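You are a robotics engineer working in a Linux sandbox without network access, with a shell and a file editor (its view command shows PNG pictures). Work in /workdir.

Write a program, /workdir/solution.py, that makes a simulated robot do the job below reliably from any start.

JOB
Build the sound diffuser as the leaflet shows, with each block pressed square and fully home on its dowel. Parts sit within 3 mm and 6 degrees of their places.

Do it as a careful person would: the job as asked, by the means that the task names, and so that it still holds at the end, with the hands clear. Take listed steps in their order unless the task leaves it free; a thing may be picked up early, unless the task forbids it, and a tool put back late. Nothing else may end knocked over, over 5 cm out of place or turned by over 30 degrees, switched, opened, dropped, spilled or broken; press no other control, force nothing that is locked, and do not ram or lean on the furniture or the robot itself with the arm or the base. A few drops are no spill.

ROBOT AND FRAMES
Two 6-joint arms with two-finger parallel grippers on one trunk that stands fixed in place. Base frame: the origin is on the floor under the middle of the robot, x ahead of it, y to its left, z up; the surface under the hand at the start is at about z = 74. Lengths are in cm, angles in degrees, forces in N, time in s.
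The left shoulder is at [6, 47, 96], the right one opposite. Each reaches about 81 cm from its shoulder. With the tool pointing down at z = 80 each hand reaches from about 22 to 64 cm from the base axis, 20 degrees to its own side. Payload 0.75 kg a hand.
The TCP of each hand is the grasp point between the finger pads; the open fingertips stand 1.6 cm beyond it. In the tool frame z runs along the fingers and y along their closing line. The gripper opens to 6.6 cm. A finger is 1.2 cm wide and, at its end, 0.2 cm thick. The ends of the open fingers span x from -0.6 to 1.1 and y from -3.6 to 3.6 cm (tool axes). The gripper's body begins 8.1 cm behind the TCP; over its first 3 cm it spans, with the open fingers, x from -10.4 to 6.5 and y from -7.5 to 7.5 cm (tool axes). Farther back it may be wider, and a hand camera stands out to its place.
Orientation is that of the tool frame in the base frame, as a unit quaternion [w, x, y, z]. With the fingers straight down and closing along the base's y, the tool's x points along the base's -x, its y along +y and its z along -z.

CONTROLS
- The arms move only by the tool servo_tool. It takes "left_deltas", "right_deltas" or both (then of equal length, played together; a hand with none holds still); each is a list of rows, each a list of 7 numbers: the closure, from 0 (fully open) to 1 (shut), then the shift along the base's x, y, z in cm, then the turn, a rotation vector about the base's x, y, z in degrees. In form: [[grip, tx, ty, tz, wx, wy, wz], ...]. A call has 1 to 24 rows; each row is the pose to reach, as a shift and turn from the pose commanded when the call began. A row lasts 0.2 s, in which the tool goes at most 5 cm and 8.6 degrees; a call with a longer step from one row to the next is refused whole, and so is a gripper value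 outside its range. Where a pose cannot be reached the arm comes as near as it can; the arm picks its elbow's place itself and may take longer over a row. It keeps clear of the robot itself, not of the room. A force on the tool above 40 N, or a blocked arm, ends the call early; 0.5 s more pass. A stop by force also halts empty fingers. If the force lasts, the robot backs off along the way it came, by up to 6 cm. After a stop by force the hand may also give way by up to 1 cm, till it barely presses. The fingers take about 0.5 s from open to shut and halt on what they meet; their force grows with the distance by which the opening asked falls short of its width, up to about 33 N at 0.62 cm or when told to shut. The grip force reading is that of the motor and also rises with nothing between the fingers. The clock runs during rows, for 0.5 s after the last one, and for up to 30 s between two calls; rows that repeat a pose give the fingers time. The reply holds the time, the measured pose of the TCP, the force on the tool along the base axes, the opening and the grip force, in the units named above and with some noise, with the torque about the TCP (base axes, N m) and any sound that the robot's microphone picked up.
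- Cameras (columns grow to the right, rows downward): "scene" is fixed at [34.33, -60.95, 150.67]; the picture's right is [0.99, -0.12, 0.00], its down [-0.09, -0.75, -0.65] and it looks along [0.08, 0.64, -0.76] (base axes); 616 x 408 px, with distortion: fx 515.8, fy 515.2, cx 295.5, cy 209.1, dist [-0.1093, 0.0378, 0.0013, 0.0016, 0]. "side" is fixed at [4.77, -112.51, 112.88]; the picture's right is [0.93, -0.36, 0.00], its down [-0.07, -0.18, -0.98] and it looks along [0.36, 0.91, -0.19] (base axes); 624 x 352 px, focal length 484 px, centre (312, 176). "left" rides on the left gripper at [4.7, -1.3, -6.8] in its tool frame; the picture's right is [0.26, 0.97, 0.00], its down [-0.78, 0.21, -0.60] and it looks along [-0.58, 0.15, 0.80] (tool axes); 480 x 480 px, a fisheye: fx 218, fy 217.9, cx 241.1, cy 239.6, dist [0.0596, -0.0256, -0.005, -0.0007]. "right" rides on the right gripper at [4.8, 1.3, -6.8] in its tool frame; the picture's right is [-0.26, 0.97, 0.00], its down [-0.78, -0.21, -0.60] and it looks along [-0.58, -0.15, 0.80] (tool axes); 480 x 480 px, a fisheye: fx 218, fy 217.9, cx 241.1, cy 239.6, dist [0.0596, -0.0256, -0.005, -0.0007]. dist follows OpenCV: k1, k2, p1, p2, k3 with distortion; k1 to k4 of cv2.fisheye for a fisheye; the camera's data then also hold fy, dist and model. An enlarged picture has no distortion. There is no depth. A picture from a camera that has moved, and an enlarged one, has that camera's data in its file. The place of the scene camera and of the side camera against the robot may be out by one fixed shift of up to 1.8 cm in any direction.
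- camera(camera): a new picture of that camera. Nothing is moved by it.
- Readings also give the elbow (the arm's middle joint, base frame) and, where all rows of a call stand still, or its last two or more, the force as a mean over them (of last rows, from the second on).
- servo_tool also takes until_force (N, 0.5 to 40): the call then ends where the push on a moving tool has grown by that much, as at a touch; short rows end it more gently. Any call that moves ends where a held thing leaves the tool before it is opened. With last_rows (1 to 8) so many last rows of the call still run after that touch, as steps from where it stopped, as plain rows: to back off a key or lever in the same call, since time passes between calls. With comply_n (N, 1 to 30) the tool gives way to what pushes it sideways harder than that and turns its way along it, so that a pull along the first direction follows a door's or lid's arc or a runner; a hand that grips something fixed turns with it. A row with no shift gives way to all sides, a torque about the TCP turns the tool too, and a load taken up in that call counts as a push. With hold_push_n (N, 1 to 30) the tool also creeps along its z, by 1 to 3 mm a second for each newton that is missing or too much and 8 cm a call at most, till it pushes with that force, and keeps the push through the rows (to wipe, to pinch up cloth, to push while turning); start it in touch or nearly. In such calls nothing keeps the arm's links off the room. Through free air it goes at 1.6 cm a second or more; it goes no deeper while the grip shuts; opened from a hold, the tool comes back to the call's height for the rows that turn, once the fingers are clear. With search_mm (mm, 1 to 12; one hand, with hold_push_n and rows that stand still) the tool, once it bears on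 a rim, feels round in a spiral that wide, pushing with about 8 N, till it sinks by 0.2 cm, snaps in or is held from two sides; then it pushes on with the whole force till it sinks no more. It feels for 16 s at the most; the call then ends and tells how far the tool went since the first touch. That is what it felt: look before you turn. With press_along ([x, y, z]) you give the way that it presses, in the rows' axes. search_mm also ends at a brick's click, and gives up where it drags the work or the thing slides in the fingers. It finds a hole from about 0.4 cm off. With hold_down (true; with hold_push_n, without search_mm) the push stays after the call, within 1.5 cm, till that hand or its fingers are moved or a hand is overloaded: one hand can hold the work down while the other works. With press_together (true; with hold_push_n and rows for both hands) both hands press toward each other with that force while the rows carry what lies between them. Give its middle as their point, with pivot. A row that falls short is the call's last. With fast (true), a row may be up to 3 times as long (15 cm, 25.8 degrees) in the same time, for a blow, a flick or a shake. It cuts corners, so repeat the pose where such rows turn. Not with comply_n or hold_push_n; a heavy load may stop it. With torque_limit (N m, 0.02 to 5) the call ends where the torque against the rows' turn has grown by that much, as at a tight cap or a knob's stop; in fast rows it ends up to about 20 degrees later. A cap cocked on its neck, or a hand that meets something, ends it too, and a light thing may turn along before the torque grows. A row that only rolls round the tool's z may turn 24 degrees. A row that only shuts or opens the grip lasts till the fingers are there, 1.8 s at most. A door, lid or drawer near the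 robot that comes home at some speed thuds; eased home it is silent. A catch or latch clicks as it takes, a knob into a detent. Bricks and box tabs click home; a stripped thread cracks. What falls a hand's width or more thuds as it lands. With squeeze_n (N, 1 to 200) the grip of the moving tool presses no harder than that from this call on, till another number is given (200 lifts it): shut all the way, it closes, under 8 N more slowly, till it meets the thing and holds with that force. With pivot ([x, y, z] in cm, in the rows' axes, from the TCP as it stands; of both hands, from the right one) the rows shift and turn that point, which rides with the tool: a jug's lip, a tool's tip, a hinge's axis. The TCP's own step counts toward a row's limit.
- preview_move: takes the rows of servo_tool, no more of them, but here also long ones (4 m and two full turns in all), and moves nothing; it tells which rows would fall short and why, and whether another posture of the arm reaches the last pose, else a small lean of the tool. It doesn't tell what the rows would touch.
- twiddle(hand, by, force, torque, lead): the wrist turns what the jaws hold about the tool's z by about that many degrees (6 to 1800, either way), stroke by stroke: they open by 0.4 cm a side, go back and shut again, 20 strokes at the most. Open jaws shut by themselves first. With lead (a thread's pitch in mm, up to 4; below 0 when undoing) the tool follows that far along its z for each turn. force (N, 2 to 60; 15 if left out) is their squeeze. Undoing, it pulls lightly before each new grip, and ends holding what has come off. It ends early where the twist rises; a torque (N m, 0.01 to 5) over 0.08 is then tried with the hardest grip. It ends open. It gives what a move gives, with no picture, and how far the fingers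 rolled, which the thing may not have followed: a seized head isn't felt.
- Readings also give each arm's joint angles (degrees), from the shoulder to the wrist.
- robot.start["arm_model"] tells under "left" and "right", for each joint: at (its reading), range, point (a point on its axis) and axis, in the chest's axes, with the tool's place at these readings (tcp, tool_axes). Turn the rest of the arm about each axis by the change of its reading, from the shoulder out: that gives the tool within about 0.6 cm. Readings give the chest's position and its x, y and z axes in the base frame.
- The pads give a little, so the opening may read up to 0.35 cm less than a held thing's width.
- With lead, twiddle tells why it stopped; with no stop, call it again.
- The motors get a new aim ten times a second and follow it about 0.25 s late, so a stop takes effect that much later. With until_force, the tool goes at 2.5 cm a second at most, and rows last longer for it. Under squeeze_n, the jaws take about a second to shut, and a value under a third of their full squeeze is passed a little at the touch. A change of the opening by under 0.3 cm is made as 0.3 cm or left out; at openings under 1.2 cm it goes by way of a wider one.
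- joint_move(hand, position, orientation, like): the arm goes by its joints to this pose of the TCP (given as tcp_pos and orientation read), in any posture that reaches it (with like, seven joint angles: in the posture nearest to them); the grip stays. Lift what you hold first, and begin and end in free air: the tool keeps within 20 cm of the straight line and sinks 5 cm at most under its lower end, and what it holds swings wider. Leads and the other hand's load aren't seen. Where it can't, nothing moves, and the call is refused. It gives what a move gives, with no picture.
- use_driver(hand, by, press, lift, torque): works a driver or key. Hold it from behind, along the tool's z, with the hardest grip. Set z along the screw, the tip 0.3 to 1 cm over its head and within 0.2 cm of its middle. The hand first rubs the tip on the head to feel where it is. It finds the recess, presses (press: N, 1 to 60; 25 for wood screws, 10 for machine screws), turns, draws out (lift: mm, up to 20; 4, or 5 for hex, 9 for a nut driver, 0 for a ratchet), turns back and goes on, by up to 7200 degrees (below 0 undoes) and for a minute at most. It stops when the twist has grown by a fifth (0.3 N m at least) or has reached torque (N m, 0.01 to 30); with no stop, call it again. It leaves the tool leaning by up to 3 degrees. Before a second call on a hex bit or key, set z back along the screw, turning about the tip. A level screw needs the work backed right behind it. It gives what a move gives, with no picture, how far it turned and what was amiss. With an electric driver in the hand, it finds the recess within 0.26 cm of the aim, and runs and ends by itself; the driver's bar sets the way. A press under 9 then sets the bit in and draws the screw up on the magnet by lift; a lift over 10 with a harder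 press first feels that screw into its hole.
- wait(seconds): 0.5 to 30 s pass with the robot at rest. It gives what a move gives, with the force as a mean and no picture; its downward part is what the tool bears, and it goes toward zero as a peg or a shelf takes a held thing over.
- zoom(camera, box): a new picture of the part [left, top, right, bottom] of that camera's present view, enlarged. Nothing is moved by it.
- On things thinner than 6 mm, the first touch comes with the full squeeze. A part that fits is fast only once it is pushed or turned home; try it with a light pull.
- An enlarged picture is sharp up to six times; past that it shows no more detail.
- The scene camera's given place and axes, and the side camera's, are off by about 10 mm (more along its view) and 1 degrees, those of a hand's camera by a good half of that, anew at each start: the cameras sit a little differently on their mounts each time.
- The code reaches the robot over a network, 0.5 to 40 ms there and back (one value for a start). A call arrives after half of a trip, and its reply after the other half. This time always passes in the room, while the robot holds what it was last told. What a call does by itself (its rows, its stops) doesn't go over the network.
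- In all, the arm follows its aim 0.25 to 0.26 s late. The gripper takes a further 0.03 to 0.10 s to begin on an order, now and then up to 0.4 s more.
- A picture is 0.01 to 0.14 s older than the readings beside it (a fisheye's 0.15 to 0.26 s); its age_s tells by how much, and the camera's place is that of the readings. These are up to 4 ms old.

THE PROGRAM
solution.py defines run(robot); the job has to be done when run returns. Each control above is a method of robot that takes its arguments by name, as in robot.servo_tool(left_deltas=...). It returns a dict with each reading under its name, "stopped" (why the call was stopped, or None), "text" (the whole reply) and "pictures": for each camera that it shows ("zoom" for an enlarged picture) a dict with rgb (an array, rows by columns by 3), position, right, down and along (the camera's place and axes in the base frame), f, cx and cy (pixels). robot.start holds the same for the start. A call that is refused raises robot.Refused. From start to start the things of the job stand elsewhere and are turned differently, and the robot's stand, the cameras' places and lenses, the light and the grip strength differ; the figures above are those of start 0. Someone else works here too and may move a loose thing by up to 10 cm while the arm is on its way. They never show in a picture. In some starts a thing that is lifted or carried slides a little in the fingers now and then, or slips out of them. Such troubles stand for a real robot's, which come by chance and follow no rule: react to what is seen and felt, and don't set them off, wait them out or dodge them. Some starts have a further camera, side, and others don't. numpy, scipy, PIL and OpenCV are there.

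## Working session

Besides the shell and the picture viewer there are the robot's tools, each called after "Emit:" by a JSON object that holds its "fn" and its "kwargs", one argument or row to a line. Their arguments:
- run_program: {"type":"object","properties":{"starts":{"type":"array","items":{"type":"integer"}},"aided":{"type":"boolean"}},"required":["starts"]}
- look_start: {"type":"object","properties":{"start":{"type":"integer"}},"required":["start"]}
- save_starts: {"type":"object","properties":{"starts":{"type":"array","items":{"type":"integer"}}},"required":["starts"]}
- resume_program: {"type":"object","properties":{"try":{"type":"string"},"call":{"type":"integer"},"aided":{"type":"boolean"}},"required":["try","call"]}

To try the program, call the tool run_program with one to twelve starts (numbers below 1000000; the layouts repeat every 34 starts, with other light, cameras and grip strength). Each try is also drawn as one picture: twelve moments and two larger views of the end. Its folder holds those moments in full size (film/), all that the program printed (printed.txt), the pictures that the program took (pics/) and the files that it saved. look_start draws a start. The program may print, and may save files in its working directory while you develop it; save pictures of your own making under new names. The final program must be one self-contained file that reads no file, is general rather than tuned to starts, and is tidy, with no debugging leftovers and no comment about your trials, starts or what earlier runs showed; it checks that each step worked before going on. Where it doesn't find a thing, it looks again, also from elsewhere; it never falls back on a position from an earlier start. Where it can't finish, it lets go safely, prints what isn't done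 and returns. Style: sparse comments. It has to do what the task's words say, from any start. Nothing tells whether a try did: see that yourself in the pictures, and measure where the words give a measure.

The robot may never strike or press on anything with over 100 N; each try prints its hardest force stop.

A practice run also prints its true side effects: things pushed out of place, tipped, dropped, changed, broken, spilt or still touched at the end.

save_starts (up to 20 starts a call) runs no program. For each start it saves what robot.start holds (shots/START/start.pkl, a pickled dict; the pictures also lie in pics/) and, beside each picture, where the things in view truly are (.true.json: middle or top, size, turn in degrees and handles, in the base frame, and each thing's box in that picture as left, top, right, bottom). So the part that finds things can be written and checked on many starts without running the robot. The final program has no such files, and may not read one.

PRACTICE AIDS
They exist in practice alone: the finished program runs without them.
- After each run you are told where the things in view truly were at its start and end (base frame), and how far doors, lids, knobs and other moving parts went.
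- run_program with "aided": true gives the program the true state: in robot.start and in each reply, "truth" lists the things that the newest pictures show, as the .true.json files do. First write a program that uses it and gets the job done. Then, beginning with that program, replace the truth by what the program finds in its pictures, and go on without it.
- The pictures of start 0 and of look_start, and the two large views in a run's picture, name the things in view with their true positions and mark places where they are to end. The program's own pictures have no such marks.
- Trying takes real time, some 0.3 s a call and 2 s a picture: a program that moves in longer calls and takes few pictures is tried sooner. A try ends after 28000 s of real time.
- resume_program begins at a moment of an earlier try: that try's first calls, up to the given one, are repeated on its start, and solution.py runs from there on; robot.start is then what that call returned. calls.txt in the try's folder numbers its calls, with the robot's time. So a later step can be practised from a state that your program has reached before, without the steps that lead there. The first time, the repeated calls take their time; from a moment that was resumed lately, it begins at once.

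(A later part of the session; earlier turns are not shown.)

```bash
cd /workdir/src; sed -n 245,340p b_vision.py; cat c_arm.py
```

```text
    def classify(self, grey):
        """Each pixel's shares of the colour classes, given the hue of the grey table."""
        colour = np.dstack([self.chroma() - grey, self.lightness()]).astype(np.float32)
        grain = (self.rgb[..., 1:2] + 8) ** -2
        odds = np.zeros((len(CLASSES),) + colour.shape[:2], np.float32)
        for name, mean, spreads, (a, b, c) in SHADES:
            variances, axes = np.linalg.eigh(np.outer(spreads, spreads) * [[1, a, b], [a, 1, c], [b, c, 1]])
            off, variances = (colour - np.float32(mean)) @ np.float32(axes), np.float32(variances) + grain
            odds[CLASSES.index(name)] += (1 + (off * off / variances).sum(-1) / 6) ** -4.5 / np.sqrt(variances.prod(-1))
        self.shares = odds / (odds.sum(0) + 0.05)

    def share(self, kinds, pixels):
        out = np.zeros(pixels.shape[:-1], np.float32)
        for k in np.unique(kinds):
            out[kinds == k] = self.pick(self.shares[k], pixels[kinds == k])
        return out


class Trace:
    """Points along the visible edges of some things, and the picture's edges found across them."""

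    def __init__(self, view, things, boxes, reach):
        eye = view.pose[:3, 3]
        parts = [t.outline(apply(inverse(t.pose), eye)) for t in things]
        owner = np.concatenate([np.full(len(p[0]), i) for i, p in enumerate(parts)])
        local, kinds = np.concatenate([p[0] for p in parts]), np.concatenate([p[1] for p in parts])
        poses = np.array([t.pose for t in things])[owner]
        world = np.einsum("eij,ekj->eki", poses[:, :3, :3], local)
        world[:, :2] += poses[:, None, :3, 3]
        facing = np.einsum("ekj,ej->ek", world[:, 2:], eye - world[:, 0]) > 0
        sight = unit(world[:, :2] - eye)
        length = norm(sight[:, 0] - sight[:, 1]) * view.focal[0]
        spacing = 4.0 * max(1.0, view.focal[0] / 400) ** 0.5
        counts = np.where(facing.any(1) & (length > 1.0), np.clip(length / spacing, 1, 40), 0).astype(int)
        edge = np.repeat(np.arange(len(counts)), counts)
        share = (np.arange(len(edge)) - (np.cumsum(counts) - counts)[edge] + 0.5) / counts[edge]
        points = world[edge, 0] + share[:, None] * (world[edge, 1] - world[edge, 0])
        keep = view.is_clear(view.project(points))
        keep[keep] = ~hidden(points[keep], eye, boxes)
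        edge, share, points = edge[keep], share[keep], points[keep]
        pixels = view.project(points)
        tangent = unit(view.project(points + 0.01 * unit(world[edge, 1] - world[edge, 0])) - pixels)
        normal = tangent[:, ::-1] * [1, -1]
        outward = unit(world[edge, 2]) + unit(world[edge, 3])
        flip = ((view.project(points + 0.01 * outward) - pixels) * normal).sum(1) < 0
        normal[flip] *= -1
        self.view, self.owner, self.kinds, self.edge = view, owner[edge], kinds[edge], edge
        self.local = local[edge, 0] + share[:, None] * (local[edge, 1] - local[edge, 0])
        self.pixels, self.normal, self.crease = pixels, normal, facing.all(1)[edge]
        self.search(tangent, reach)

    def search(self, tangent, reach):
        view, count = self.view, len(self.pixels)
        steps = np.arange(-reach - 3, reach + 3.1, 0.5)
        line = self.pixels[:, None] + steps[:, None] * self.normal[:, None]
        sideways = np.where(self.kinds == 0, 0.7, 1.3)[:, None, None] * tangent[:, None]
        rgb = sum(view.pick(view.rgb, line + k * sideways) for k in (-1, 0, 1)) / 3
        slope = norm(rgb[:, 4:] - rgb[:, :-4])[:, 3:-3]
        logs = np.log(rgb + 10)
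        change = (logs[:, 10:] - logs[:, :-10])
        contrast = np.hypot(change.mean(-1), 2 * change.std(-1))
        own = view.share(self.kinds, line)
        inside, outside = own[:, :-10], own[:, 10:]
        fits = np.where(self.crease[:, None], 0.4 * inside * outside, inside * (1 - 0.8 * outside))
        darker = inside * np.where(self.crease[:, None], 0.3, np.where(change.mean(-1) > 0, 1.0, 0.15))
        fits = np.where((self.kinds == NEUTRAL)[:, None], darker, fits)
        sharp = slope / (rgb[:, 5:-5].mean(-1) + 15)
        score = np.minimum(np.minimum(contrast, 1.5 * sharp) / 0.35, 1) * (0.04 + fits)
        clear = view.is_clear(line)
        score *= clear[:, :-10] & clear[:, 10:]
        left, middle, right = slope[:, :-2], slope[:, 1:-1], slope[:, 2:]
        score = score[:, 1:-1] * ((middle >= left) & (middle > right))
        offset = steps[6:-6] + 0.25 * np.clip((right - left) / np.maximum(2 * middle - left - right, 1e-6), -1, 1)
        best = np.argsort(-score, axis=1)[:, :4]
        rows = np.arange(count)[:, None]
        self.offsets, self.scores = offset[rows, best], score[rows, best]

    def residuals(self, things, width):
        """For each point: its place, the way to the likeliest picture edge, and the weight of that."""
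        poses = np.array([t.pose for t in things])[self.owner]
        points = np.einsum("eij,ej->ei", poses[:, :3, :3], self.local) + poses[:, :3, 3]
        moved = ((self.view.project(points) - self.pixels) * self.normal).sum(1)
        gaps = self.offsets - moved[:, None]
        weights = self.scores / (1 + (gaps / width) ** 2) ** 2
        best = weights.argmax(1)[:, None]
        return points, np.take_along_axis(gaps, best, 1)[:, 0], np.take_along_axis(weights, best, 1)[:, 0]

    def support(self, things, width=1.5):
        """Per thing: the number of visible outline points and the share of them that the picture bears out."""
        _, gaps, weights = self.residuals(things, width)
        outline = ~self.crease
        count = np.bincount(self.owner[outline], minlength=len(things))
        good = np.bincount(self.owner[outline], np.minimum(weights[outline] / 0.3, 1), len(things))
        return count, good / np.maximum(count, 1)




# ---------------------------------------------------------------- arms

UPPER, BEND, FOREARM, HAND = 30.594, 11.31, 30.0, 19.97
LOW = np.array([-110, -50, 23, -135, 12, -166.0])
HIGH = np.array([110, 69.5, 150, 135, 121, 166.0])
OPEN, PINCH, NARROW = 6.6, 5.0, 1.6  # openings: in full, for going round a block and for pressing on one
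PAD, TIP = 0.9, 1.7  # from the TCP to the middle of the pads and to their ends
# Sections of a finger in the tool frame: z, half width, and its inner and outer face beyond half the gap.
FINGER = np.array([[TIP, 0.6, 0.0, 0.2], [-3.4, 2.35, 0.35, 2.55], [-5.3, 3.3, 0.5, 3.0],
                   [-6.5, 3.0, 0.6, 3.0], [-8.1, 2.1, 0.7, 2.9]])
# Middles and half sizes in the tool frame: rail, camera, motor, bracket and wrist.
BODY = np.array([[[0, 0, -9.6], [2.3, 7.5, 1.5]], [[5.4, 0, -7.6], [1.1, 2.4, 1]], [[0, 0, -14], [2.6, 2, 3.5]],
                 [[-8.7, 0, -12.6], [3, 2.1, 2.2]], [[0, 0, -20], [4, 4, 4]]])
# How far each joint rests from its command after it has turned backward and forward.
LAG = np.array([[0.17, 2.65, 0.58, 0.15, 0.32, 0.17], [-0.17, 0.33, -0.18, -0.15, -0.12, -0.17]])
STIFFNESS = np.array([3.5, 3.5, 5.0, 1.5, 1.5, 1.5])  # N m per degree
FIRM = 35.0  # N, as read; the robot stops at 40


def tool_pose(joints, base):
    q = np.moveaxis(joints, -1, 0)
    waist = rz(q[0])
    forearm = waist @ ry(q[1] + q[2])
    tool = forearm @ rz(q[3]) @ ry(q[4]) @ rz(q[5])
    return frame(tool, base + UPPER * (waist @ ry(q[1] + BEND))[..., 2] + FOREARM * forearm[..., 2] + HAND * tool[..., 2])


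def joint_angles(pose, base):
    """The posture with the elbow up; out of reach, the elbow comes out straight."""
    reach = pose[..., :3, 3] - HAND * pose[..., :3, 2] - base
    bend = np.arccos(np.clip((norm(reach) ** 2 - UPPER ** 2 - FOREARM ** 2) / (2 * UPPER * FOREARM), -1, 1))
    lean = np.arctan2(norm(reach[..., :2]), reach[..., 2])
    shoulder = np.degrees(lean - np.arctan2(FOREARM * np.sin(bend), UPPER + FOREARM * np.cos(bend))) - BEND
    elbow = np.degrees(bend) + BEND
    w = np.swapaxes(rz(heading(reach)) @ ry(shoulder + elbow), -1, -2) @ pose[..., :3, :3]
    wrist = np.degrees([np.arctan2(w[..., 1, 2], w[..., 0, 2]), np.arccos(np.clip(w[..., 2, 2], -1, 1)),
                        np.arctan2(w[..., 2, 1], -w[..., 2, 0])])
    return np.stack([heading(reach), shoulder, elbow, *wrist], -1)


def pointing(bearing, tilt, roll=0.0):
    """Fingers down and leaning by tilt toward the bearing; at roll 0 the camera is on the near side."""
    return rz(bearing) @ ry(180 - np.asarray(tilt)) @ rz(roll)


def finger_sections(gap):
    return np.array([[[[x, side * (gap / 2 + y), z] for x in (-half, half) for y in (inner, outer)]
                      for z, half, inner, outer in FINGER] for side in (-1, 1)])


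class Halted(Exception):
    """A step did not go as planned."""


class Stopped(Halted):
    """The robot ended a move early."""


class Arm:
    """One arm: its readings, its calibration and its moves, which make up for the joints' friction."""
    size = 15
    PRIOR = spread(1.5, 0.5, 0.5, 3.5, 1.2, 3, 0.7, 0.7, 0.7, 0.6, 0.6, 0.6, 0.45, 0.45, 0.35)
    DRIFT = PRIOR * 0.004 ** 2

    def __init__(self, robot, side):
        self.robot, self.side = robot, side
        self.sign = 1 if side == "right" else -1
        self.base = np.array([6.0, -47.0 * self.sign, 96.0])
        self.error = np.zeros(self.size)  # joint offsets, base shift, camera mount
        self.slack = np.eye(4)  # what the newest picture showed beyond the calibration
        self.lag = LAG.copy()
        self.opening, self.load, self.grey, self.oriented = OPEN, None, None, False
        self.read(robot.start)
        self.command, self.adrift = self.joints - self.lag[1], True
        self.mount = inverse(tool_pose(self.joints, self.base)) @ View(robot.start["pictures"][side]).pose

    def read(self, reply):
        w, x, y, z = reply[self.side + "_orientation"]
        pose = frame(Rotation.from_quat([x, y, z, w]).as_matrix(), reply[self.side + "_tcp_pos"])
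        self.joints = joint_angles(pose, self.base)
        self.gap = reply[self.side + "_finger_gap"]
        self.force = np.array(reply.get(self.side + "_mean force", reply[self.side + "_wrist_force"]))

    def nudge(self, step):
        self.error = self.error + step

    def forward(self, joints):
        return self.slack @ tool_pose(joints + self.error[:6], self.base + self.error[6:9])

    def solve(self, pose):
        return joint_angles(inverse(self.slack) @ pose, self.base + self.error[6:9]) - self.error[:6]

    def reaches(self, pose, spare=0.0):
        joints = self.solve(pose)
        return ((joints > LOW + spare) & (joints < HIGH - spare)).all(-1)

    @property
    def pose(self):
        return self.forward(self.joints)

    def lens_pose(self):
        return nudged(self.mount, self.error[9:])

    def lens_slopes(self):
        """How the camera's pose depends on the calibration."""
        here, columns = self.pose @ self.lens_pose(), []
        for step in 1e-3 * np.eye(self.size):
            self.nudge(step)
            columns.append(between(here, self.pose @ self.lens_pose()) / 1e-3)
            self.nudge(-step)
        return np.transpose(columns)

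    def picture(self, box=None):
        if box is None:
            return View(self.robot.camera(camera=self.side)["pictures"][self.side])
        return View(self.robot.zoom(camera=self.side, box=[int(v) for v in box])["pictures"]["zoom"])

    def send(self, commands, **options):
        """Plays joint commands as rows, with more between them where a step is too long."""
        commands, k = [self.command, *commands], 1
        while k < len(commands):
            step = between(*tool_pose(np.array(commands[k - 1:k + 1]), self.base))
            if norm(step[:3]) > 4.8 or norm(step[3:]) > 8.3:
                commands.insert(k, (commands[k - 1] + commands[k]) / 2)
            else:
                k += 1
        for first in range(0, len(commands) - 1, 24):
            part = np.array(commands[first:first + 25])
            start, *poses = tool_pose(part, self.base)
            rows = [[float(1 - self.opening / OPEN), *map(float, between(start, pose))] for pose in poses]
            reply = self.robot.servo_tool(**{self.side + "_deltas": rows}, **options)
            self.read(reply)
            self.command = part[-1]
            if reply["stopped"] or "out of reach" in reply["text"]:
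                self.command, self.adrift = self.joints, True
                raise (Stopped if reply["stopped"] else Halted)(reply["stopped"] or "a pose is out of reach")
            if self.load and not self.holds():
                raise Halted("the block has left the fingers")

    def holds(self):
        return SIDE - 0.5 < self.gap < SIDE + 0.5

    def anchor(self):
        """Makes the commanded pose known again; for free air."""
        if self.adrift:
            self.command = self.joints - self.lag[0]
            pose = tool_pose(self.command, self.base)
            x, y, z, w = map(float, Rotation.from_matrix(pose[:3, :3]).as_quat())
            self.read(self.robot.joint_move(hand=self.side, position=pose[:3, 3].tolist(), orientation=[w, x, y, z]))
            self.adrift = False

    def follow(self, path, pace=1.0, learn=True):
        """Goes smoothly along a path of postures."""
        path = np.vstack([self.joints, path])
        poses = tool_pose(path, self.base)
        turns = Rotation.from_matrix(poses[1:, :3, :3] @ poses[:-1, :3, :3].transpose(0, 2, 1)).magnitude()
        effort = np.maximum(norm(np.diff(poses[:, :3, 3], axis=0)) / 3.6, np.degrees(turns) / 6.5) / pace
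        effort = np.r_[0, np.cumsum(effort + 1e-6)]
        parts = int(effort[-1] / 17) + 1
        count = int(1.15 * effort[-1] / parts) + 3
        ramp = min(2.5, count / 2)
        speed = np.minimum(np.minimum(np.arange(count) + 0.8, count - np.arange(count) - 0.6) / ramp, 1)
        for part in range(parts):
            marks = (part + np.cumsum(speed) / speed.sum()) * effort[-1] / parts
            self.pursue(np.transpose([np.interp(marks, effort, q) for q in path.T]), learn)

    def pursue(self, postures, learn):
        at, command, run, commands = self.joints, self.command, np.zeros(6), []
        for posture in postures:
            step = np.where(np.abs(posture - at) > 0.025, posture - at, 0)
            run = np.where(step * run < 0, step, run + step)
            command = np.where(step == 0, command, posture - np.where(step > 0, self.lag[1], self.lag[0]))
            commands.append(command)
            at = at + step
        self.send(commands + [command])
        if learn and not self.adrift:
            for way, moved in enumerate((run < -0.25, run > 0.25)):
                seen = np.clip(self.joints - command, LAG[way] - 0.6, LAG[way] + 0.6)
                self.lag[way] += 0.25 * moved * (seen - self.lag[way])

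    def line(self, pose, pace=0.5, learn=True):
        steps = np.linspace(0, 1, 13)[1:, None] * between(self.pose, pose)
        self.follow(self.solve(nudged(self.pose, steps)), pace, learn)

    def settle(self, pose, point=(0, 0, 0), tolerance=0.1, tries=2):
        """Corrects what is left of the error at a point of the tool frame."""
        for _ in range(tries):
            miss = (apply(pose, point) - apply(self.pose, point)) * [1, 1, 0.5]
            if norm(miss) < tolerance and norm(between(self.pose, pose)[3:]) < 0.4 + 3 * tolerance:
                break
            self.line(pose)

    def press(self, pose, point, force, sway=0.0, rows=4, **options):
        """Pushes a point of the tool frame down from the pose with about that force, circling with a force of sway."""
        posture = self.solve(pose)
        slopes = (self.forward(posture + 0.01 * np.eye(6)) - pose)[:, :3] @ [*point, 1] / 0.01
        give = slopes.T * np.degrees(0.01) / STIFFNESS
        share = np.clip(0.5 + (posture - force * give[2] - self.joints) / 0.2, 0, 1)
        command = posture - force * give[2] - (self.lag[0] + share * (self.lag[1] - self.lag[0]))
        circle = sway * rz(np.arange(0, 720 * (sway > 0), 51.0))[..., 0] @ give
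        self.send([*np.linspace(self.command, command, rows + 1)[1:], *(command + circle), command], **options)

    def bear_down(self, pose):
        """Presses ever harder with the fingertips; True if that came to a firm push."""
        try:
            self.press(pose, TIP * EZ, FIRM + 2, rows=22, until_force=float(np.clip(FIRM - self.force[2], 25, 39)))
        except Stopped:
            return True
        return self.force[2] > FIRM - 7

    def grip(self, opening):
        if opening != self.opening:
            self.opening = opening
            self.send([self.command])
```

```bash
cd /workdir/src; cat d_map.py
```

```text
# ---------------------------------------------------------------- the map

JITTER = spread(0.06, 0.06, 0.06, 0.15, 0.15, 0.15)
SURE = 3.0  # log odds at which a hole's place counts as known


class Map:
    """The board, the blocks and the arms' calibrations, refined together with every picture."""

    def __init__(self, arms):
        self.arms, self.members = arms, list(arms)
        self.covariance = block_diag(*[a.PRIOR for a in arms])
        self.board, self.blocks, self.lost = None, [], []
        self.dice = np.random.default_rng(1)
        self.usable, self.grey, self.area = None, None, np.ones(GRID.shape[:2], np.uint8)
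        self.bounds = (-66.0, 66.0, 66.0)  # right, left and far

    def things(self):
        return [self.board] * (self.board is not None) + [b for b in self.blocks if b.carrier not in self.arms]

    def terrain(self):
        return Terrain(self.things(), self.bounds)

    def loose(self):
        return [b for b in self.blocks if b.carrier is None]

    def seated(self):
        return [b for b in self.blocks if b.cell]

    def strays(self):
        """The loose blocks that lie on the board."""
        local = inverse(self.board.pose)
        return [b for b in self.loose() if (np.abs(apply(local, b.points())[:, :2]).max(1) < OUTER - 0.5).any()]

    def pending(self):
        return [c for c in CELLS if c not in [b.cell for b in self.seated()]]

    def complete(self):
        return self.board is not None and self.board.trust > 0.9 and all(len(self.known(k)) >= COUNT[k] for k in STEPS)

    def cell_under(self, block):
        """The cell of its colour whose dowel a block has been put on, if any."""
        pose = inverse(self.board.pose) @ block.pose
        for cell in self.pending():
            offset = pose[:3, 3] - seat_pose(block.kind, cell)[:3, 3]
            if PLAN[cell[0]][cell[1]] == block.kind and norm(offset[:2]) < 0.6 and offset[2] < 0.9 and abs(pose[2, 2]) > 0.99:
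                return cell
        return None

    def known(self, kind):
        return [b for b in self.blocks if b.kind == kind and b.trust > 0.9]

    def span(self, member):
        first = sum(m.size for m in self.members[:self.members.index(member)])
        return slice(first, first + member.size)

    def forget(self, member):
        if member in self.members:
            span = self.span(member)
            self.covariance = np.delete(np.delete(self.covariance, span, 0), span, 1)
            self.members.remove(member)

    def loosen(self, member, covariance):
        self.forget(member)
        self.members.append(member)
        self.covariance = block_diag(self.covariance, covariance)

    def drop(self, block):
        self.forget(block)
        self.blocks.remove(block)
        self.lost += [block.pose[:3, 3]] * block.proven

    def calibrated(self, arm):
        return self.covariance[self.span(arm), self.span(arm)].diagonal()[9:11].max() < 0.22 ** 2

    def look(self, arm):
        """Takes a picture with the hand's camera and brings the map up to date with it."""
        view = arm.picture()
        arm.slack = np.eye(4)
        view.pose, view.support = arm.lens_pose(), {}
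        pieces = [np.vstack(piece) for finger in finger_sections(arm.gap) for piece in zip(finger, finger[1:])]
        for piece in pieces + [BODY[0, 0] + CORNERS * BODY[0, 1] * [1, 0.2, 1] + [0, y, 0.7] for y in range(-6, 7, 3)]:
            view.cover(view.clear, piece, 0, 5 if self.calibrated(arm) else 20)
        view.pose = arm.pose @ arm.lens_pose()
        if arm.grey is None:
            arm.grey = table_hue(view)
        view.classify(arm.grey)
        if arm.load:
            self.see_load(arm, view)
        if arm.oriented or self.orient(arm, view):
            self.track(arm, view)
            arm.slack = view.pose @ inverse(arm.pose @ arm.lens_pose())
            self.judge(arm, view)
        return view

    def orient(self, arm, view):
        """Takes the first bearings of a hand's camera from the board."""
        pose = find_board(view, self.board and self.board.pose, self.seated())
        if pose is None:
            return False
        if self.board is None:
            self.board = Board(frame(rz(heading(pose[:3, 0])), [*pose[:2, 3], TABLE]))
            self.loosen(self.board, resting(10, 30))
        quarters = round(heading((inverse(pose) @ self.board.pose)[:3, 0]) / 90)
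        view.pose = self.board.pose @ inverse(pose @ frame(rz(90.0 * quarters))) @ view.pose
        arm.oriented = True
        return True

    def see_load(self, arm, view):
        """Measures how the block sits in the fingers, then masks it."""
        load, others = arm.load, self.things()
        axes, best, load.seen = block_diag(*[arm.pose[:3, :3]] * 2), load.pose, 0.25
        for errors in (spread(0.3, 0.1, 0.3, 1.5, 3, 1.5), spread(1.2, 0.15, 1.2, 3, 16, 3), spread(2.5, 0.2, 2.5, 3, 45, 3)):
            twin, wide = Block(load.kind, load.pose), errors[0, 0] > 1
            if wide:
                twin.nudge(best_step(view, [twin], others, twin, axes @ errors @ axes.T))
            seen = fit(view, twin, others, axes @ errors @ axes.T, 10)
            if seen > load.seen + 0.15:
                best, load.seen = twin.pose, seen
            if load.seen > 0.8:
                break
        load.pose = best
        face = EndFace(view, load, [b for t in others for b in t.boxes()])
        if face.shown and load.seen > 0.7:
            load.weigh_hole(face.evidence(view))
        view.cover(view.clear, load.corners(), 0, 4)

    def track(self, arm, view):
        for member in self.members:
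            self.covariance[self.span(member), self.span(member)] += member.DRIFT
        expected, slopes = arm.pose @ arm.lens_pose(), arm.lens_slopes()
        own = slopes @ self.covariance[self.span(arm), self.span(arm)] @ slopes.T + JITTER
        things, schedule = self.things(), (7, 3)
        if own.diagonal()[3:].max() > 0.6 ** 2:
            schedule = (12, 7, 3)
            if np.allclose(view.pose, expected):
                view.nudge(best_step(view, things, (), view, own))
        traces, _ = adjust([view], things, [view], own, schedule, moved=between(expected, view.pose))
        support = self.support(traces[0], things, 2.0)
        self.review_board(view, *support[self.board])
        self.review_blocks(view, support)
        things, shared = self.things(), slopes @ self.covariance[self.span(arm)]
        joint = np.block([[own, shared], [shared.T, self.covariance]])
        moved = np.r_[between(expected, view.pose), np.zeros(len(self.covariance))]
        traces, joint = adjust([view], things, [view] + self.members, joint, (5, 2), moved=moved)
        self.covariance = (joint[6:, 6:] + joint[6:, 6:].T) / 2
        view.support = self.support(traces[0], things, 1.5)

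    def support(self, trace, things, width):
        """For each thing: how many of its outline's points show and the share borne out; the board's with its blocks."""
        count, seen = trace.support(things, width)
        whole = count * [t is self.board or t.carrier is self.board for t in things]
        return {**dict(zip(things, zip(count, seen))), self.board: (whole.sum(), whole @ seen / max(whole.sum(), 1))}

    def review_board(self, view, count, seen):
        """Looks for the board if it is not where the map has it."""
        if count > 60 and seen < 0.5 or self.board.trust < 0:
            pose = find_board(view, self.board.pose, self.seated())
            if pose is not None and pose[2, 2] > 0.998 and abs(pose[2, 3] - TABLE) < 1:
                self.board.pose = frame(rz(heading(pose[:3, 0])), [*pose[:2, 3], TABLE])
                self.board.plate_odds[:], self.board.trust = 0, 0.0
                self.loosen(self.board, resting(2, 5))

    def review_blocks(self, view, support):
        """Looks for blocks that the map lacks or has somewhere else."""
        doubtful = [b for b in self.loose() if support[b][0] > 12 and support[b][1] < 0.8]
        for kind in STEPS:
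            known = [t for t in self.things() if t not in doubtful]
            lacking = len([b for b in self.known(kind) if b not in doubtful]) < COUNT[kind]
            found = [(*f, resting(10, 30)) for f in find_blocks(view, kind, known, self.area) if lacking or f[1] > 0.8]
            if self.usable is not None and len(self.known(kind)) < COUNT[kind] and not any(f[1] > 0.85 for f in found):
                seats = [self.board.pose @ seat_pose(kind, (r, c)) for r, c in self.pending() if PLAN[r][c] == kind]
                strays = find_stray(view, kind, known, self.area, seats, self.dice)
                found += [(*f, spread(2, 2, 2, 15, 15, 15)) for f in strays]
            for block, seen, errors in found:
                rivals = [b for b in self.loose() if overlap(block, b) or overlap(b, block)]
                if any(seen < support[b][1] + 0.1 for b in rivals):
                    continue
                for rival in rivals:
                    alike = rival.pose[:3, 2] @ block.pose[:3, 2]
                    if rival.kind == kind and abs(alike) > 0.9:
                        block.weigh_hole(np.sign(alike) * min(rival.hole_odds, 2))
                        block.trust = min(rival.trust, 1)
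                    self.drop(rival)
                self.blocks.append(block)
                self.loosen(block, errors)
                support[block] = (0, seen)

    def judge(self, arm, view):
        """Weighs what the picture says about each thing, the places of the holes and the bare table."""
        board, boxes = self.board, [b for t in self.things() for b in t.boxes()]
        for thing in [board] + self.loose():
            count, seen = view.support[thing]
            vote = np.interp(seen, [0.3, 0.55, 0.8], [-1.5, 0, 0.8]) * np.clip((count - 8) / 20, 0, 1)
            thing.trust = np.clip(thing.trust + vote, -1, 2.5)
            thing.proven |= bool(thing.trust > 0.9)
        if view.support[board][1] > 0.6 and not self.seated():
            board.plate_odds += plate_evidence(view, board.pose, boxes)
            quarters = board.plate_odds.argmax()
            board.pose, board.plate_odds = board.pose @ frame(rz(90.0 * quarters)), np.roll(board.plate_odds, -quarters)
        for block in self.loose():
            if block.trust < 0:
                self.drop(block)
            elif view.support[block][1] > 0.65:
                self.see_hole(arm, view, block, boxes)

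    def see_hole(self, arm, view, block, boxes):
        face = EndFace(view, block, boxes)
        if face.shown:
            if face.span * view.focal[0] < 6 and block.hole_odds < SURE:
                middle = np.clip(view.project(face.points.mean((0, 1))), 35, np.array(view.clear.shape[::-1]) - 36)
                pose, view = view.pose, arm.picture([*middle - 35, *middle + 35])
                view.pose = pose
            block.weigh_hole(face.evidence(view))

    def stake_out(self, views):
        """Settles what may be used of the table: the wide bare stretch that the job's things lie on."""
        things = [t for t in self.things() if t.trust > 0.9]
        own = np.max([footprint(t.corners(), 0.75) for t in things], axis=0)
        far = max([60.0] + [t.corners()[:, 0].max() + 1.5 for t in things])
        bare, grey, gaudy = np.uint8(sum(table_votes(view, things) for view in views) > 0)
        rows = (grey | own).sum(1)
        bare = shrunk(grown(bare | own, 1.0), 1.0) & (own | 1 - gaudy)
        _, spots = cv2.connectedComponents(1 - bare)
        bare[np.bincount(spots.ravel())[spots] * MESH ** 2 < 12] = 1
        bare[:np.argmax(rows > 0.5 * rows.max()) + 2] = bare[GRID[..., 0] > far] = 0
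        _, parts = cv2.connectedComponents(shrunk(np.pad(bare, 1), 6.0)[1:-1, 1:-1] | footprint(self.board.corners()))
        self.usable = grown(np.uint8(parts == parts[on_grid(self.board.pose[:3, 3])]), 6.0) & bare | own
        self.grey, self.area = grown(grey, 0.5) | own, grown(self.usable, 6.0)
        across = GRID[0, self.usable.any(0), 1]
        self.bounds = (across.min(), across.max(), far)
        self.lost.clear()


def table_votes(view, things):
    """For each point of the grid that the picture shows: 1 or -1 for bare, for grey, and for near something gaudy."""
    pixels, covered = view.project(GRID), np.zeros_like(view.clear)
    for thing in things:
        view.cover(covered, thing.corners(), 1, 4)
    near = view.is_clear(pixels) & (norm(GRID - view.pose[:3, 3]) < 45) & (view.pick(covered, pixels) == 0)
    grey = view.pick(view.shares[NEUTRAL], pixels) > 0.5
    if (near & grey).sum() < 1000:
        return np.zeros((3,) + near.shape)
    light, hue, wood = view.pick(view.rgb[..., 1], pixels), view.pick(view.chroma(), pixels), np.array(SHADES[-1][1][:2])
    lit, hue = light > 0.35 * np.median(light[near & grey]), hue - np.median(hue[near & grey], axis=0)
    odd = norm(hue - np.clip(hue @ wood / (wood @ wood), 0, 1.3)[..., None] * wood)
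    gaudy = grown(np.uint8(near & lit & (odd > 0.2)), 1.0) > 0
    return near * (2.0 * np.array([lit & (odd < 0.12), lit & grey, gaudy]) - 1)


def table_hue(view):
    """The hue of the grey table, from the lighter half of what lies before the robot."""
    points = ground(1.0).reshape(-1, 3)
    pixels = view.project(points[(np.abs(points[:, :2] - [47, 0]) < [15, 18]).all(1)])
    pixels = pixels[view.is_clear(pixels)]
    light = view.pick(view.rgb, pixels)[:, 1]
    return np.median(view.pick(view.chroma(), pixels)[light >= np.median(light)], axis=0)
```

```bash
cd /workdir/src; cat e_plan.py
```

```text
# ---------------------------------------------------------------- planning

STEEPEST = np.cos(np.radians(61))
SPINS = frame(rz(90.0 * np.arange(4)))
STAND = (17.5, 88.5)  # front and top of the robot's own stand
# From a shoulder to a cell, within which a block can be lifted over its neighbours and lowered with ease.
COMFORT = {"cream": 60.0, "teal": 59.5, "orange": 58.0, "brown": 56.0}
# Square, askew and at a stretch: the cost that will do, angles askew, changes of lean,
# how far the pads are drawn back, how near to an edge they may come, and the caution.
ASKEW = (0, -14, 14, -27, 27)
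GRASP_TIERS = ((4, (0,), (0,), (0, 0.5, 1), 0.9, 0.0), (9, ASKEW, (0,), (0, 0.5, 1), 0.9, 0.0),
               (9, ASKEW, (-5, 0, 5), (1, 2), 0.45, -0.1))


class Terrain:
    """The height of all that a hand or its load may meet; what lies beyond the bounds is taken to be tall."""

    def __init__(self, things, bounds):
        (right, left, far), x, y = bounds, GRID[..., 0], GRID[..., 1]
        aside = np.clip(2 * (np.maximum(right - y, y - left) - 8), 0, 14)
        heights = np.float32(TABLE + np.maximum(2 * (x - far), aside))
        boxes = [box for thing in things for box in thing.boxes()]
        for board in [t for t in things if t.kind == "board"]:
            half = np.array([DOWEL_RADIUS, DOWEL_RADIUS, DOWEL_TOP / 2])
            boxes += [(board.pose @ frame(origin=d + half[2] * EZ), half) for d in board.dowels]
        for pose, half in boxes:
            rows, columns = on_grid(apply(pose, CORNERS * half))
            patch = np.s_[rows.min():rows.max() + 1, columns.min():columns.max() + 1]
            start, run = apply(inverse(pose), GRID[patch]), np.where(np.abs(pose[2, :3]) < 1e-9, 1e-9, pose[2, :3])
            a, b = (-half - start) / run, (half - start) / run
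            enter, leave = np.minimum(a, b).max(-1), np.maximum(a, b).min(-1)
            heights[patch] = np.maximum(heights[patch], TABLE + leave * (enter < leave))
        self.layers = {0: heights}

    def clearance(self, poses, points, *radii):
        """For each radius: how far the points of each pose stay above all that lies within it."""
        out = np.zeros((len(radii), len(poses)))
        for first in range(0, len(poses), 4000):
            world = carried(poses[first:first + 4000], points)
            index = on_grid(world)
            for k, radius in enumerate(radii):
                if radius not in self.layers:
                    self.layers[radius] = grown(self.layers[0], radius)
                heights = np.where(world[..., 0] < STAND[0] + radius, STAND[1], self.layers[radius][index])
                out[k, first:first + 4000] = (world[..., 2] - heights).min(-1)
        return out


def carried(poses, points):
    """The points as each of the poses places them."""
    rows = np.float32(poses[:, :3]).reshape(-1, 4) @ np.float32(np.c_[points, np.ones(len(points))]).T
    return rows.reshape(len(poses), 3, len(points)).transpose(0, 2, 1)


def finger_points(opening):
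    out = []
    for z in (TIP, 0.8, -0.2, -1.5, -3.4, -5.3):
        half, inner, outer = (np.interp(-z, -FINGER[:, 0], column) for column in FINGER.T[1:])
        out += [[x, side * (opening / 2 + y), z] for side in (-1, 1) for x in (-half, half) for y in (inner, outer)]
    return np.array(out)


BODY_POINTS = np.vstack([middle + lattice(half, np.maximum(half / 1.4 + 1.6, 2).astype(int)) for middle, half in BODY[:-1]]
                        + [BODY[-1, 0] + lattice(BODY[-1, 1], (3, 3, 2))])


def hand_points(arm):
    points = [BODY_POINTS, finger_points(arm.gap)]
    if arm.load:
        points.append(apply(arm.load.local, lattice(arm.load.half, (3, 3, 5))))
    return np.vstack(points)


def hold_cost(arm, tools, terrain, opening=PINCH, rise=4.0, caution=0.0):
    """How awkward it is to have the hand at each pose and to leave it upward; infinite if that can't be."""
    cost = np.full(len(tools), np.inf)
    use = np.flatnonzero(norm(tools[:, :3, 3] - HAND * tools[:, :3, 2] - arm.base) < UPPER + FOREARM + 1)
    joints = np.stack([arm.solve(shifted(tools[use], h * EZ)) for h in (0, rise)])
    spare = np.minimum(joints - LOW, HIGH - joints).min(0)
    keep = spare.min(-1) > max(0.5 + 8 * caution, 0.1)
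    use, spare = use[keep], spare[keep]
    tight, easy = terrain.clearance(tools[use], finger_points(opening + 4 * caution), 0.25, 0.75)
    close, far = terrain.clearance(tools[use], BODY_POINTS, 1.0, 2.5)
    tilt = np.degrees(np.arccos(np.clip(-tools[use, 2, 2], -1, 1)))
    value = (0.6 * (np.clip(1 - spare / 14, 0, 1) ** 2).sum(-1) + 0.25 * (tilt / 45) ** 3
             + 0.3 * np.clip(0.8 - easy, 0, 1) + 0.3 * np.clip(1 - far / 2, 0, 1))
    cost[use] = np.where((tight > 0.25 + caution) & (close > 0.6 + 2 * caution), value, np.inf)
    return cost


def grasp_frames(lean, spot, twist=np.eye(3)):
    """The tool in a block's frame: fingers leaning from its axis by lean, the pads at spot."""
    turn = ry(180 - lean) @ twist
    return frame(turn, spot - PAD * turn[..., 2])


def grasp_classes(kind):
    """Rows of lean and of the pads' place along the block."""
    reach = LENGTH[kind] / 2 - 1.2
    shares = (0.0, 0.5, 1.0) if reach > 1 else (1.0,)
    return np.unique([(lean, share * reach * end + 0.0) for lean in range(-180, 180, 15) for share in shares
                      for end in (-1, 1) if end * np.cos(np.radians(lean)) > -0.01], axis=0)


def strain(kind, tools, poses):
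    """The cost of the block's weight twisting it in the fingers."""
    lever = norm((tools[..., :3, 3] + PAD * tools[..., :3, 2] - poses[..., :3, 3])[..., :2])
    return 0.5 * (lever * LENGTH[kind] / 42) ** 2


def skyline(world, cell):
    """How far above its seat a block has to be to pass over what stands round the cell."""
    near = [b.length for b in world.seated() if np.abs(np.subtract(b.cell, cell)).max() == 1]
    return max(near + [DOWEL_TOP - FLOOR])


def distances(arms, points):
    return np.array([norm(points[..., :2] - arm.base[:2]) for arm in arms])


class Plan:
    """The cheapest chains of regrasps that bring a block of one kind to one of the cells.

    With no cells, the block goes out of the way: off the reserved area, and handy for a board at the goal.
    """

    def __init__(self, world, kind, cells=(), reserved=0, goal=None, without=()):
        self.world, self.kind, self.cells, self.errand = world, kind, cells, (cells, reserved, goal)
        self.things = [t for t in world.things() if t not in without]
        self.terrain = Terrain(self.things, world.bounds)
        self.classes = grasp_classes(kind)
        self.grasps = grasp_frames(self.classes[:, 0], self.classes[:, 1:] * EZ)
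        self.places, self.place_cost = self.free_places(reserved)
        tables = {arm: self.costs(arm, self.places, self.grasps, 0.1).min(1) for arm in world.arms}
        seats = {arm: self.seat_costs(arm, self.grasps, 0.1).min((0, 1), initial=np.inf) for arm in world.arms}
        self.onward = np.full(len(self.places), np.inf) if cells else self.parking_costs(tables, goal)
        for _ in range(5):
            rest = (self.place_cost + self.onward)[:, None]
            self.held = {arm: np.minimum(seats[arm], (tables[arm] + rest).min(0, initial=np.inf)) for arm in tables}
            if cells:
                self.onward = 1 + np.min([(tables[arm] + self.held[arm]).min(1) for arm in tables], axis=0)

    def free_places(self, reserved):
        world, half = self.world, np.array([SIDE, SIDE, LENGTH[self.kind]]) / 2
        blocked = (1 - world.usable * (world.grey if self.kind == "cream" else 1)) | reserved
        spots = ground(3.0).reshape(-1, 3) + np.r_[world.dice.uniform(-1.5, 1.5, 2), 0]
        spots = spots[(distances(world.arms, spots).min(0) < 61) & (np.abs(spots[:, 1]) < 54) & (blocked[on_grid(spots)] == 0)]
        yaws = np.arange(0, 360, 30) + world.dice.uniform(0, 30)
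        turns = np.concatenate([rz(yaws[:3]), rz(yaws) @ ry(90), rz(yaws[:3]) @ ry(180)])
        places = frame(turns, spots[:, None] + (np.abs(turns[:, 2]) @ half)[:, None] * EZ).reshape(-1, 4, 4)
        points = lattice(half, (3, 3, 2 + int(half[2])))
        places = places[~grown(blocked, 1.25)[on_grid(carried(places, points))].any(1)]
        crowded = self.terrain.clearance(places, points, 1.25, 2.5, 4.0) < -0.5
        room = MESH * cv2.distanceTransform(world.usable, cv2.DIST_L2, 3)[on_grid(carried(places, points))].min(1)
        fringe = np.maximum(1 - room / (2 * (places[:, 2, 3] - TABLE) + 1), 0)
        cost = 0.15 * crowded[1] + 0.1 * crowded[2] + 0.6 * fringe + 0.004 * norm(places[:, :3, 3] - world.board.pose[:3, 3])
        return places[~crowded[0]], cost[~crowded[0]]

    def parking_costs(self, tables, goal):
        """Prefers low blocks that the arm nearest to the goal takes up again with ease."""
        arms, goal = self.world.arms, self.world.board.pose[:3, 3] if goal is None else goal
        easiest = tables[arms[distances(arms, goal).argmin()]][:, np.abs(self.classes[:, 0]) < 50].min(1)
        return 0.5 * np.minimum(easiest, 2) + 0.2 * (self.places[:, 2, 3] - TABLE)

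    def costs(self, arm, poses, grasps, caution=0.0, rise=4.0):
        """For each pose of the block, quarter turn about its axis and grasp."""
        options = (SPINS[:, None] @ grasps).reshape(-1, 4, 4)
        rising = np.einsum("pj,gjk->pgk", poses[:, 2, :3], options[:, :3, 1:3])
        near = norm(poses[:, :2, 3] - arm.base[:2]) < 75
        steep = rising[..., 1] < -STEEPEST - min(caution, 0)
        pose, option = np.nonzero(steep & (np.abs(rising[..., 0]) < 0.6) & near[:, None])
        tools, cost = poses[pose] @ options[option], np.full(rising.shape[:2], np.inf)
        cost[pose, option] = hold_cost(arm, tools, self.terrain, PINCH, rise, caution) + strain(self.kind, tools, poses[pose])
        return cost.reshape(len(poses), 4, len(grasps))

    def seat_costs(self, arm, grasps, caution):
        """For each cell, quarter turn and grasp; the camera sees best from a little below the fingers' line."""
        lean = np.degrees(np.arctan2(grasps[:, 0, 2], -grasps[:, 2, 2]) * np.sign(grasps[:, 1, 1]))
        depth = LENGTH[self.kind] / 2 - (grasps[:, 2, 3] + PAD * grasps[:, 2, 2])
        extra = 0.3 * ((lean - 12) / 18) ** 2 + 0.25 * np.maximum(depth - 1.5, 0)
        seats = [self.costs(arm, self.seat(c)[None], grasps, caution, skyline(self.world, c) + 1.5)[0] for c in self.cells]
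        return np.reshape(seats, (len(seats), 4, len(grasps))) + np.where(np.abs(lean - 12) < 40 - 30 * caution, extra, np.inf)

    def seat(self, cell):
        return self.world.board.pose @ seat_pose(self.kind, cell)

    def destination(self, arm, gap):
        """For the block in the hand: the cost, the pose to bring it to and the cell, if that is its seat.

        On the table it is let go that gap above its place.
        """
        block, grasp = arm.load, inverse(arm.load.local)[None]
        options = [(np.inf, None, None)]
        if len(self.places):
            rest = 0.5 + self.place_cost + np.minimum(self.onward, 20) + block.setbacks(self.places)
            cost = self.costs(arm, shifted(self.places, gap * EZ), grasp, -0.05)[..., 0] + rest[:, None]
            place, spin = np.unravel_index(cost.argmin(), cost.shape)
            options.append((cost.min(), self.places[place] @ SPINS[spin], None))
        if self.cells and block.hole_odds >= SURE:
            seats = np.array([self.seat(c) for c in self.cells])
            cost = self.seat_costs(arm, grasp, -0.1)[..., 0] + block.setbacks(seats)[:, None]
            cell, spin = np.unravel_index(cost.argmin(), cost.shape)
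            options.append((cost.min(), seats[cell] @ SPINS[spin], self.cells[cell]))
        return min(options, key=lambda o: o[0])

    def pickup(self, block, obstacles=()):
        """The best way to take up a block: its cost, the arm, the tool in the block's frame and the opening."""
        terrain = Terrain([*self.things, *obstacles], self.world.bounds)
        best = (np.inf, None, None, None)
        for enough, angles, leans, backs, margin, caution in GRASP_TIERS:
            variants = np.array(list(itertools.product(range(len(self.classes)), leans, backs, angles, angles)))
            classes, more, back, tip, twist = variants[:, 0].astype(int), *variants.T[1:]
            lean, along, room = self.classes[classes, 0] + more, self.classes[classes, 1], block.half - margin
            spot = np.clip(along[:, None] * EZ - back[:, None] * ry(180 - lean)[..., 2], -room, room)
            askew = np.hypot(tip, twist)
            extra = 0.15 * back - 25 * caution + np.where(askew > 32, np.inf, (askew > 0) * 1.3 + (askew / 20) ** 2)
            grasps = (SPINS[:, None] @ grasp_frames(lean, spot, rx(tip) @ rz(twist))).reshape(-1, 4, 4)
            tools, opening = block.pose @ grasps, OPEN if len(angles) > 1 else PINCH
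            for arm in self.world.arms:
                cost = np.tile(self.held[arm][classes] + extra, 4) + strain(self.kind, tools, block.pose)
                use = np.flatnonzero((cost < best[0]) & (tools[:, 2, 2] < -STEEPEST) & (np.abs(tools[:, 2, 1]) < 0.6))
                cost = cost[use] + hold_cost(arm, tools[use], terrain, opening, 4.0, caution) + block.setbacks(tools[use], True)
                cost += 0.0006 * np.abs(arm.solve(tools[use]) - arm.joints).max(-1, initial=0)
                if cost.min(initial=np.inf) < best[0]:
                    best = (cost.min(), arm, grasps[use[cost.argmin()]], opening)
            if best[0] < enough:
                break
        return best

    def easiest(self, blocks):
        return min([(self.pickup(b)[0], b) for b in blocks] + [(np.inf, None)], key=lambda o: o[0])


def board_slide(world, gain):
    """The shift that brings the free cells within easy reach, or None if none is better by that gain."""
    board, blocks, cells = world.board, world.loose(), world.pending()
    shifts = np.array([(x, y, 0) for x in np.arange(-27, 10, 1.0) for y in np.arange(-25, 26, 1.0)])
    shifts = shifts[(norm(shifts) == 0) | (norm(shifts) > 2.9)]
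    still = norm(shifts).argmin()
    middles = apply(board.pose, [cell_centre(c) for c in cells]) + shifts[:, None]
    excess = distances(world.arms, middles) - [COMFORT[PLAN[r][c]] for r, c in cells]
    cost = 1.5 * np.maximum(excess.min(0), 0).max(1)
    if cost[still] < gain:
        return None
    outline = carried(shifted(board.pose, shifts), lattice([OUTER + 2.0, OUTER + 2.0, 0], (16, 16, 1)))
    off = (1 - world.usable)[on_grid(outline)] | (outline[..., 0] < GRID[0, 0, 0])
    cost += 0.4 * np.maximum(off.sum(1) - 4, 0) * (np.arange(len(shifts)) != still)
    for k, arm in enumerate(world.arms):
        for kind in STEPS:
            own = sum(b.kind == kind and distances(world.arms, b.pose[:3, 3])[1 - k] > 64 for b in blocks)
            served = (excess[k] < 2) @ np.array([PLAN[r][c] == kind for r, c in cells], float)
            cost += 0.4 * np.maximum(own - served, 0)
    ways = unit(board.dowels[norm(board.dowels) > 5] @ board.pose[:3, :3].T)
    cost += 0.06 * norm(shifts) * (1 + 3 * np.arccos(np.clip(unit(shifts) @ ways.T, -1, 1)).min(1))
    room = ((distances(world.arms, GRID) < 60) * world.usable).sum((1, 2)) + 1
    bother = {b: 0.8 * room.max() / room[distances(world.arms, b.pose[:3, 3]).argmin()] + 3 * b.stuck for b in blocks}
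    order = np.argsort(cost)[:200]
    total = cost[order] + [sum(bother[b] for b in in_the_way(world, shifts[k])) for k in order]
    best = order[total.argmin()]
    return shifts[best] if best != still and cost[best] < cost[still] - gain / 2 else None


def swept(board, shift, margin):
    return footprint(np.vstack([board.corners(), board.corners() + shift]), margin)


def in_the_way(world, shift, margin=1.0):
    lead = 2.0 * unit(shift)
    area = swept(Board(shifted(world.board.pose, lead)), shift - lead, margin)
    return [b for b in world.loose() if area[on_grid(b.points())].any()]


def board_handle(world, shift):
    """For pulling the board by a dowel or a seated block that leads the way: arm, tool pose and width, or None."""
    board, terrain, best = world.board, world.terrain(), (np.inf, None)
    grips = [(c, DOWEL_TOP - 0.3, 2 * DOWEL_RADIUS, 15) for c in world.pending()]
    for cell, height, width, step in grips + [(b.cell, FLOOR + b.length - 1.2, SIDE, 90) for b in world.seated()]:
        turns = (rz(np.arange(0, 360, step))[:, None] @ ry(180 - np.array([-15, 0, 15, 30, 45]))).reshape(-1, 3, 3)
        tools = board.pose @ frame(turns, cell_centre(cell) + height * EZ - PAD * turns[..., 2])
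        offset = board.pose[:3, :3] @ cell_centre(cell)
        astray = 0.5 * norm(np.cross(offset, unit(shift))) - 0.3 * offset @ unit(shift)
        for arm in world.arms:
            cost = astray + hold_cost(arm, tools, terrain, width + 1.6)
            cost[~(arm.reaches(shifted(tools, shift), 3) & arm.reaches(shifted(tools, shift + 4 * EZ), 3))] = np.inf
            if cost.min() < best[0]:
                best = (cost.min(), (arm, tools[cost.argmin()], width))
    return best[1]


def touching(point):
    """Poses of the tool with the lowest edge of both fingertips at the point's height, and their tilts."""
    bearings, tilts = np.reshape(np.meshgrid(np.arange(0, 360, 15.0), np.arange(-60, 61, 10.0)), (2, -1))
    turns = pointing(bearings, tilts)
    return frame(turns, point - TIP * turns[..., 2] + FINGER[0, 1] * np.abs(turns[:, 2, :1]) * EZ), tilts


def nudging(plan, block):
    """A push on a side of the block that leaves it easier to take: arm, first pose, stroke and outcome; or None.

    The plan is one without that block.
    """
    world, best = plan.world, (np.inf, None)
    level = [k for k in range(3) if abs(block.pose[2, k]) < 0.2]
    sides = [(a, b, sign) for a, b in itertools.permutations(level, 2) for sign in (-1, 1)]

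    def stretch(pose):
        axes = pose[:3, [2] if 2 in level else level].T
        return distances(world.arms, pose[:3, 3] + 15 * np.vstack([axes, -axes])).min()

    for (a, b, sign), share, size in itertools.product(sides, (-0.7, 0, 0.7), (0.55, 1.0)):
        way, lever = -sign * block.pose[:3, a], share * block.half[b] * block.pose[:3, b]
        inertia, length = (block.half[a] ** 2 + block.half[b] ** 2) / 3, size * (2.0 + block.half[b] / 2)
        step = np.r_[inertia * way, np.degrees(np.cross(lever, way))] * length / (inertia + lever @ lever)
        twin = Block(block.kind, nudged(block.pose, step))
        if not world.area[on_grid(twin.corners())].all() or plan.terrain.clearance(np.eye(4)[None], twin.points(), 0.25) < -1.5:
            continue
        start = block.pose[:3, 3] + lever - (block.half[a] + 2.2) * way
        tools, stroke = touching(np.r_[start[:2], TABLE + 2.0])[0], (length + 1.5) * way
        before, after = (Terrain([*plan.things, t], world.bounds) for t in (block, twin))
        cost = np.array([hold_cost(arm, tools, before, NARROW) + hold_cost(arm, shifted(tools, stroke - 1.5 * way), after, NARROW)
                         + np.where(arm.reaches(shifted(tools, stroke)), 0, np.inf) for arm in world.arms])
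        if cost.min() < np.inf:
            no_loss = stretch(twin.pose) < max(stretch(block.pose) - 0.5, 54)
            outlook = min(plan.pickup(twin, [twin])[0], 15 if no_loss else np.inf) + 0.3 * stretch(twin.pose)
            arm, option = np.unravel_index(cost.argmin(), cost.shape)
            choice = (cost.min() + outlook + world.dice.uniform(), (world.arms[arm], tools[option], stroke, twin.pose))
            best = min(best, choice, key=lambda o: o[0])
    return best[1]


def tamping(world, block):
    """The arm, and the tool in the block's frame, for pressing on its top with the fingertips; or None."""
    tools, tilts = touching(block.pose[:3, 3] + block.half[2] * EZ)
    terrain = Terrain([t for t in world.things() if t is not block], world.bounds)
    cost = np.array([hold_cost(arm, tools, terrain, NARROW, 3.0, 0.1) + (tilts / 30) ** 2
                     + 0.003 * np.abs(arm.solve(tools) - arm.joints).max(-1) for arm in world.arms])
    arm, option = np.unravel_index(cost.argmin(), cost.shape)
    return (world.arms[arm], inverse(block.pose) @ tools[option]) if cost.min() < np.inf else None


def viewpoint(world, arms, point, axis=None):
    """An arm and a new pose from which its camera sees the point, if an axis is given rather along that; or None."""
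    dice, terrain, options = world.dice, world.terrain(), []
    boxes = [box for thing in world.things() for box in thing.boxes()]
    for arm in arms:
        turns = pointing(heading(point - arm.base) + dice.normal(0, 40, 900), dice.uniform(0, 55, 900), dice.uniform(-180, 180, 900))
        aims = apply(arm.lens_pose(), dice.uniform([-11, -12, 20], [11, -2, 28], (900, 3)))
        if arm.load:
            aims = np.where(hidden(aims, arm.lens_pose()[:3, 3], [(arm.load.local, arm.load.half + 1)])[:, None], 0, aims)
        tools = frame(turns, point - (turns @ aims[..., None])[..., 0])
        tools = tools[arm.reaches(tools, 4) & (terrain.clearance(tools, hand_points(arm), 2.5)[0] > 4)]
        for tool in tools[:30]:
            eye = (tool @ arm.lens_pose())[:3, 3]
            way = unit(eye - point)
            cost = 0.004 * np.abs(arm.solve(tool) - arm.joints).max() + dice.uniform(0, 0.6)
            if axis is not None:
                cost += 3 * hidden((point + 7 * way)[None], eye, boxes)[0] - 3 * abs(way @ axis)
            options.append((cost, arm, tool))
    return min(options, key=lambda o: o[0])[1:] if options else None


def route(arm, goal, terrain):
    """A path of postures to the goal, raised at the shoulder as far as the terrain asks."""
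    share = np.linspace(0, 1, 41)[:, None]
    direct, points = arm.joints + share * (goal - arm.joints), hand_points(arm)
    ends = terrain.clearance(arm.forward(direct[[0, -1]]), points, 1.5)[0]
    wanted, best = min(1.5, ends.min() - 0.2), (-np.inf, None)
    for lift in (0, 2, 4, 6, 9, 12, 16, 20, 25):
        for ramp in (3, 8, 40):
            path = direct - lift * np.minimum(ramp * np.minimum(share, 1 - share), 1) * np.eye(6)[1]
            dense = path[:-1] + np.linspace(0, 1, 4)[1:, None, None] * np.diff(path, axis=0)
            clear = terrain.clearance(arm.forward(dense.reshape(-1, 6)), points, 1.5).min()
            if clear >= wanted:
                return path[1:]
            best = max(best, (clear, path[1:]), key=lambda b: b[0])
    return best[1]
```

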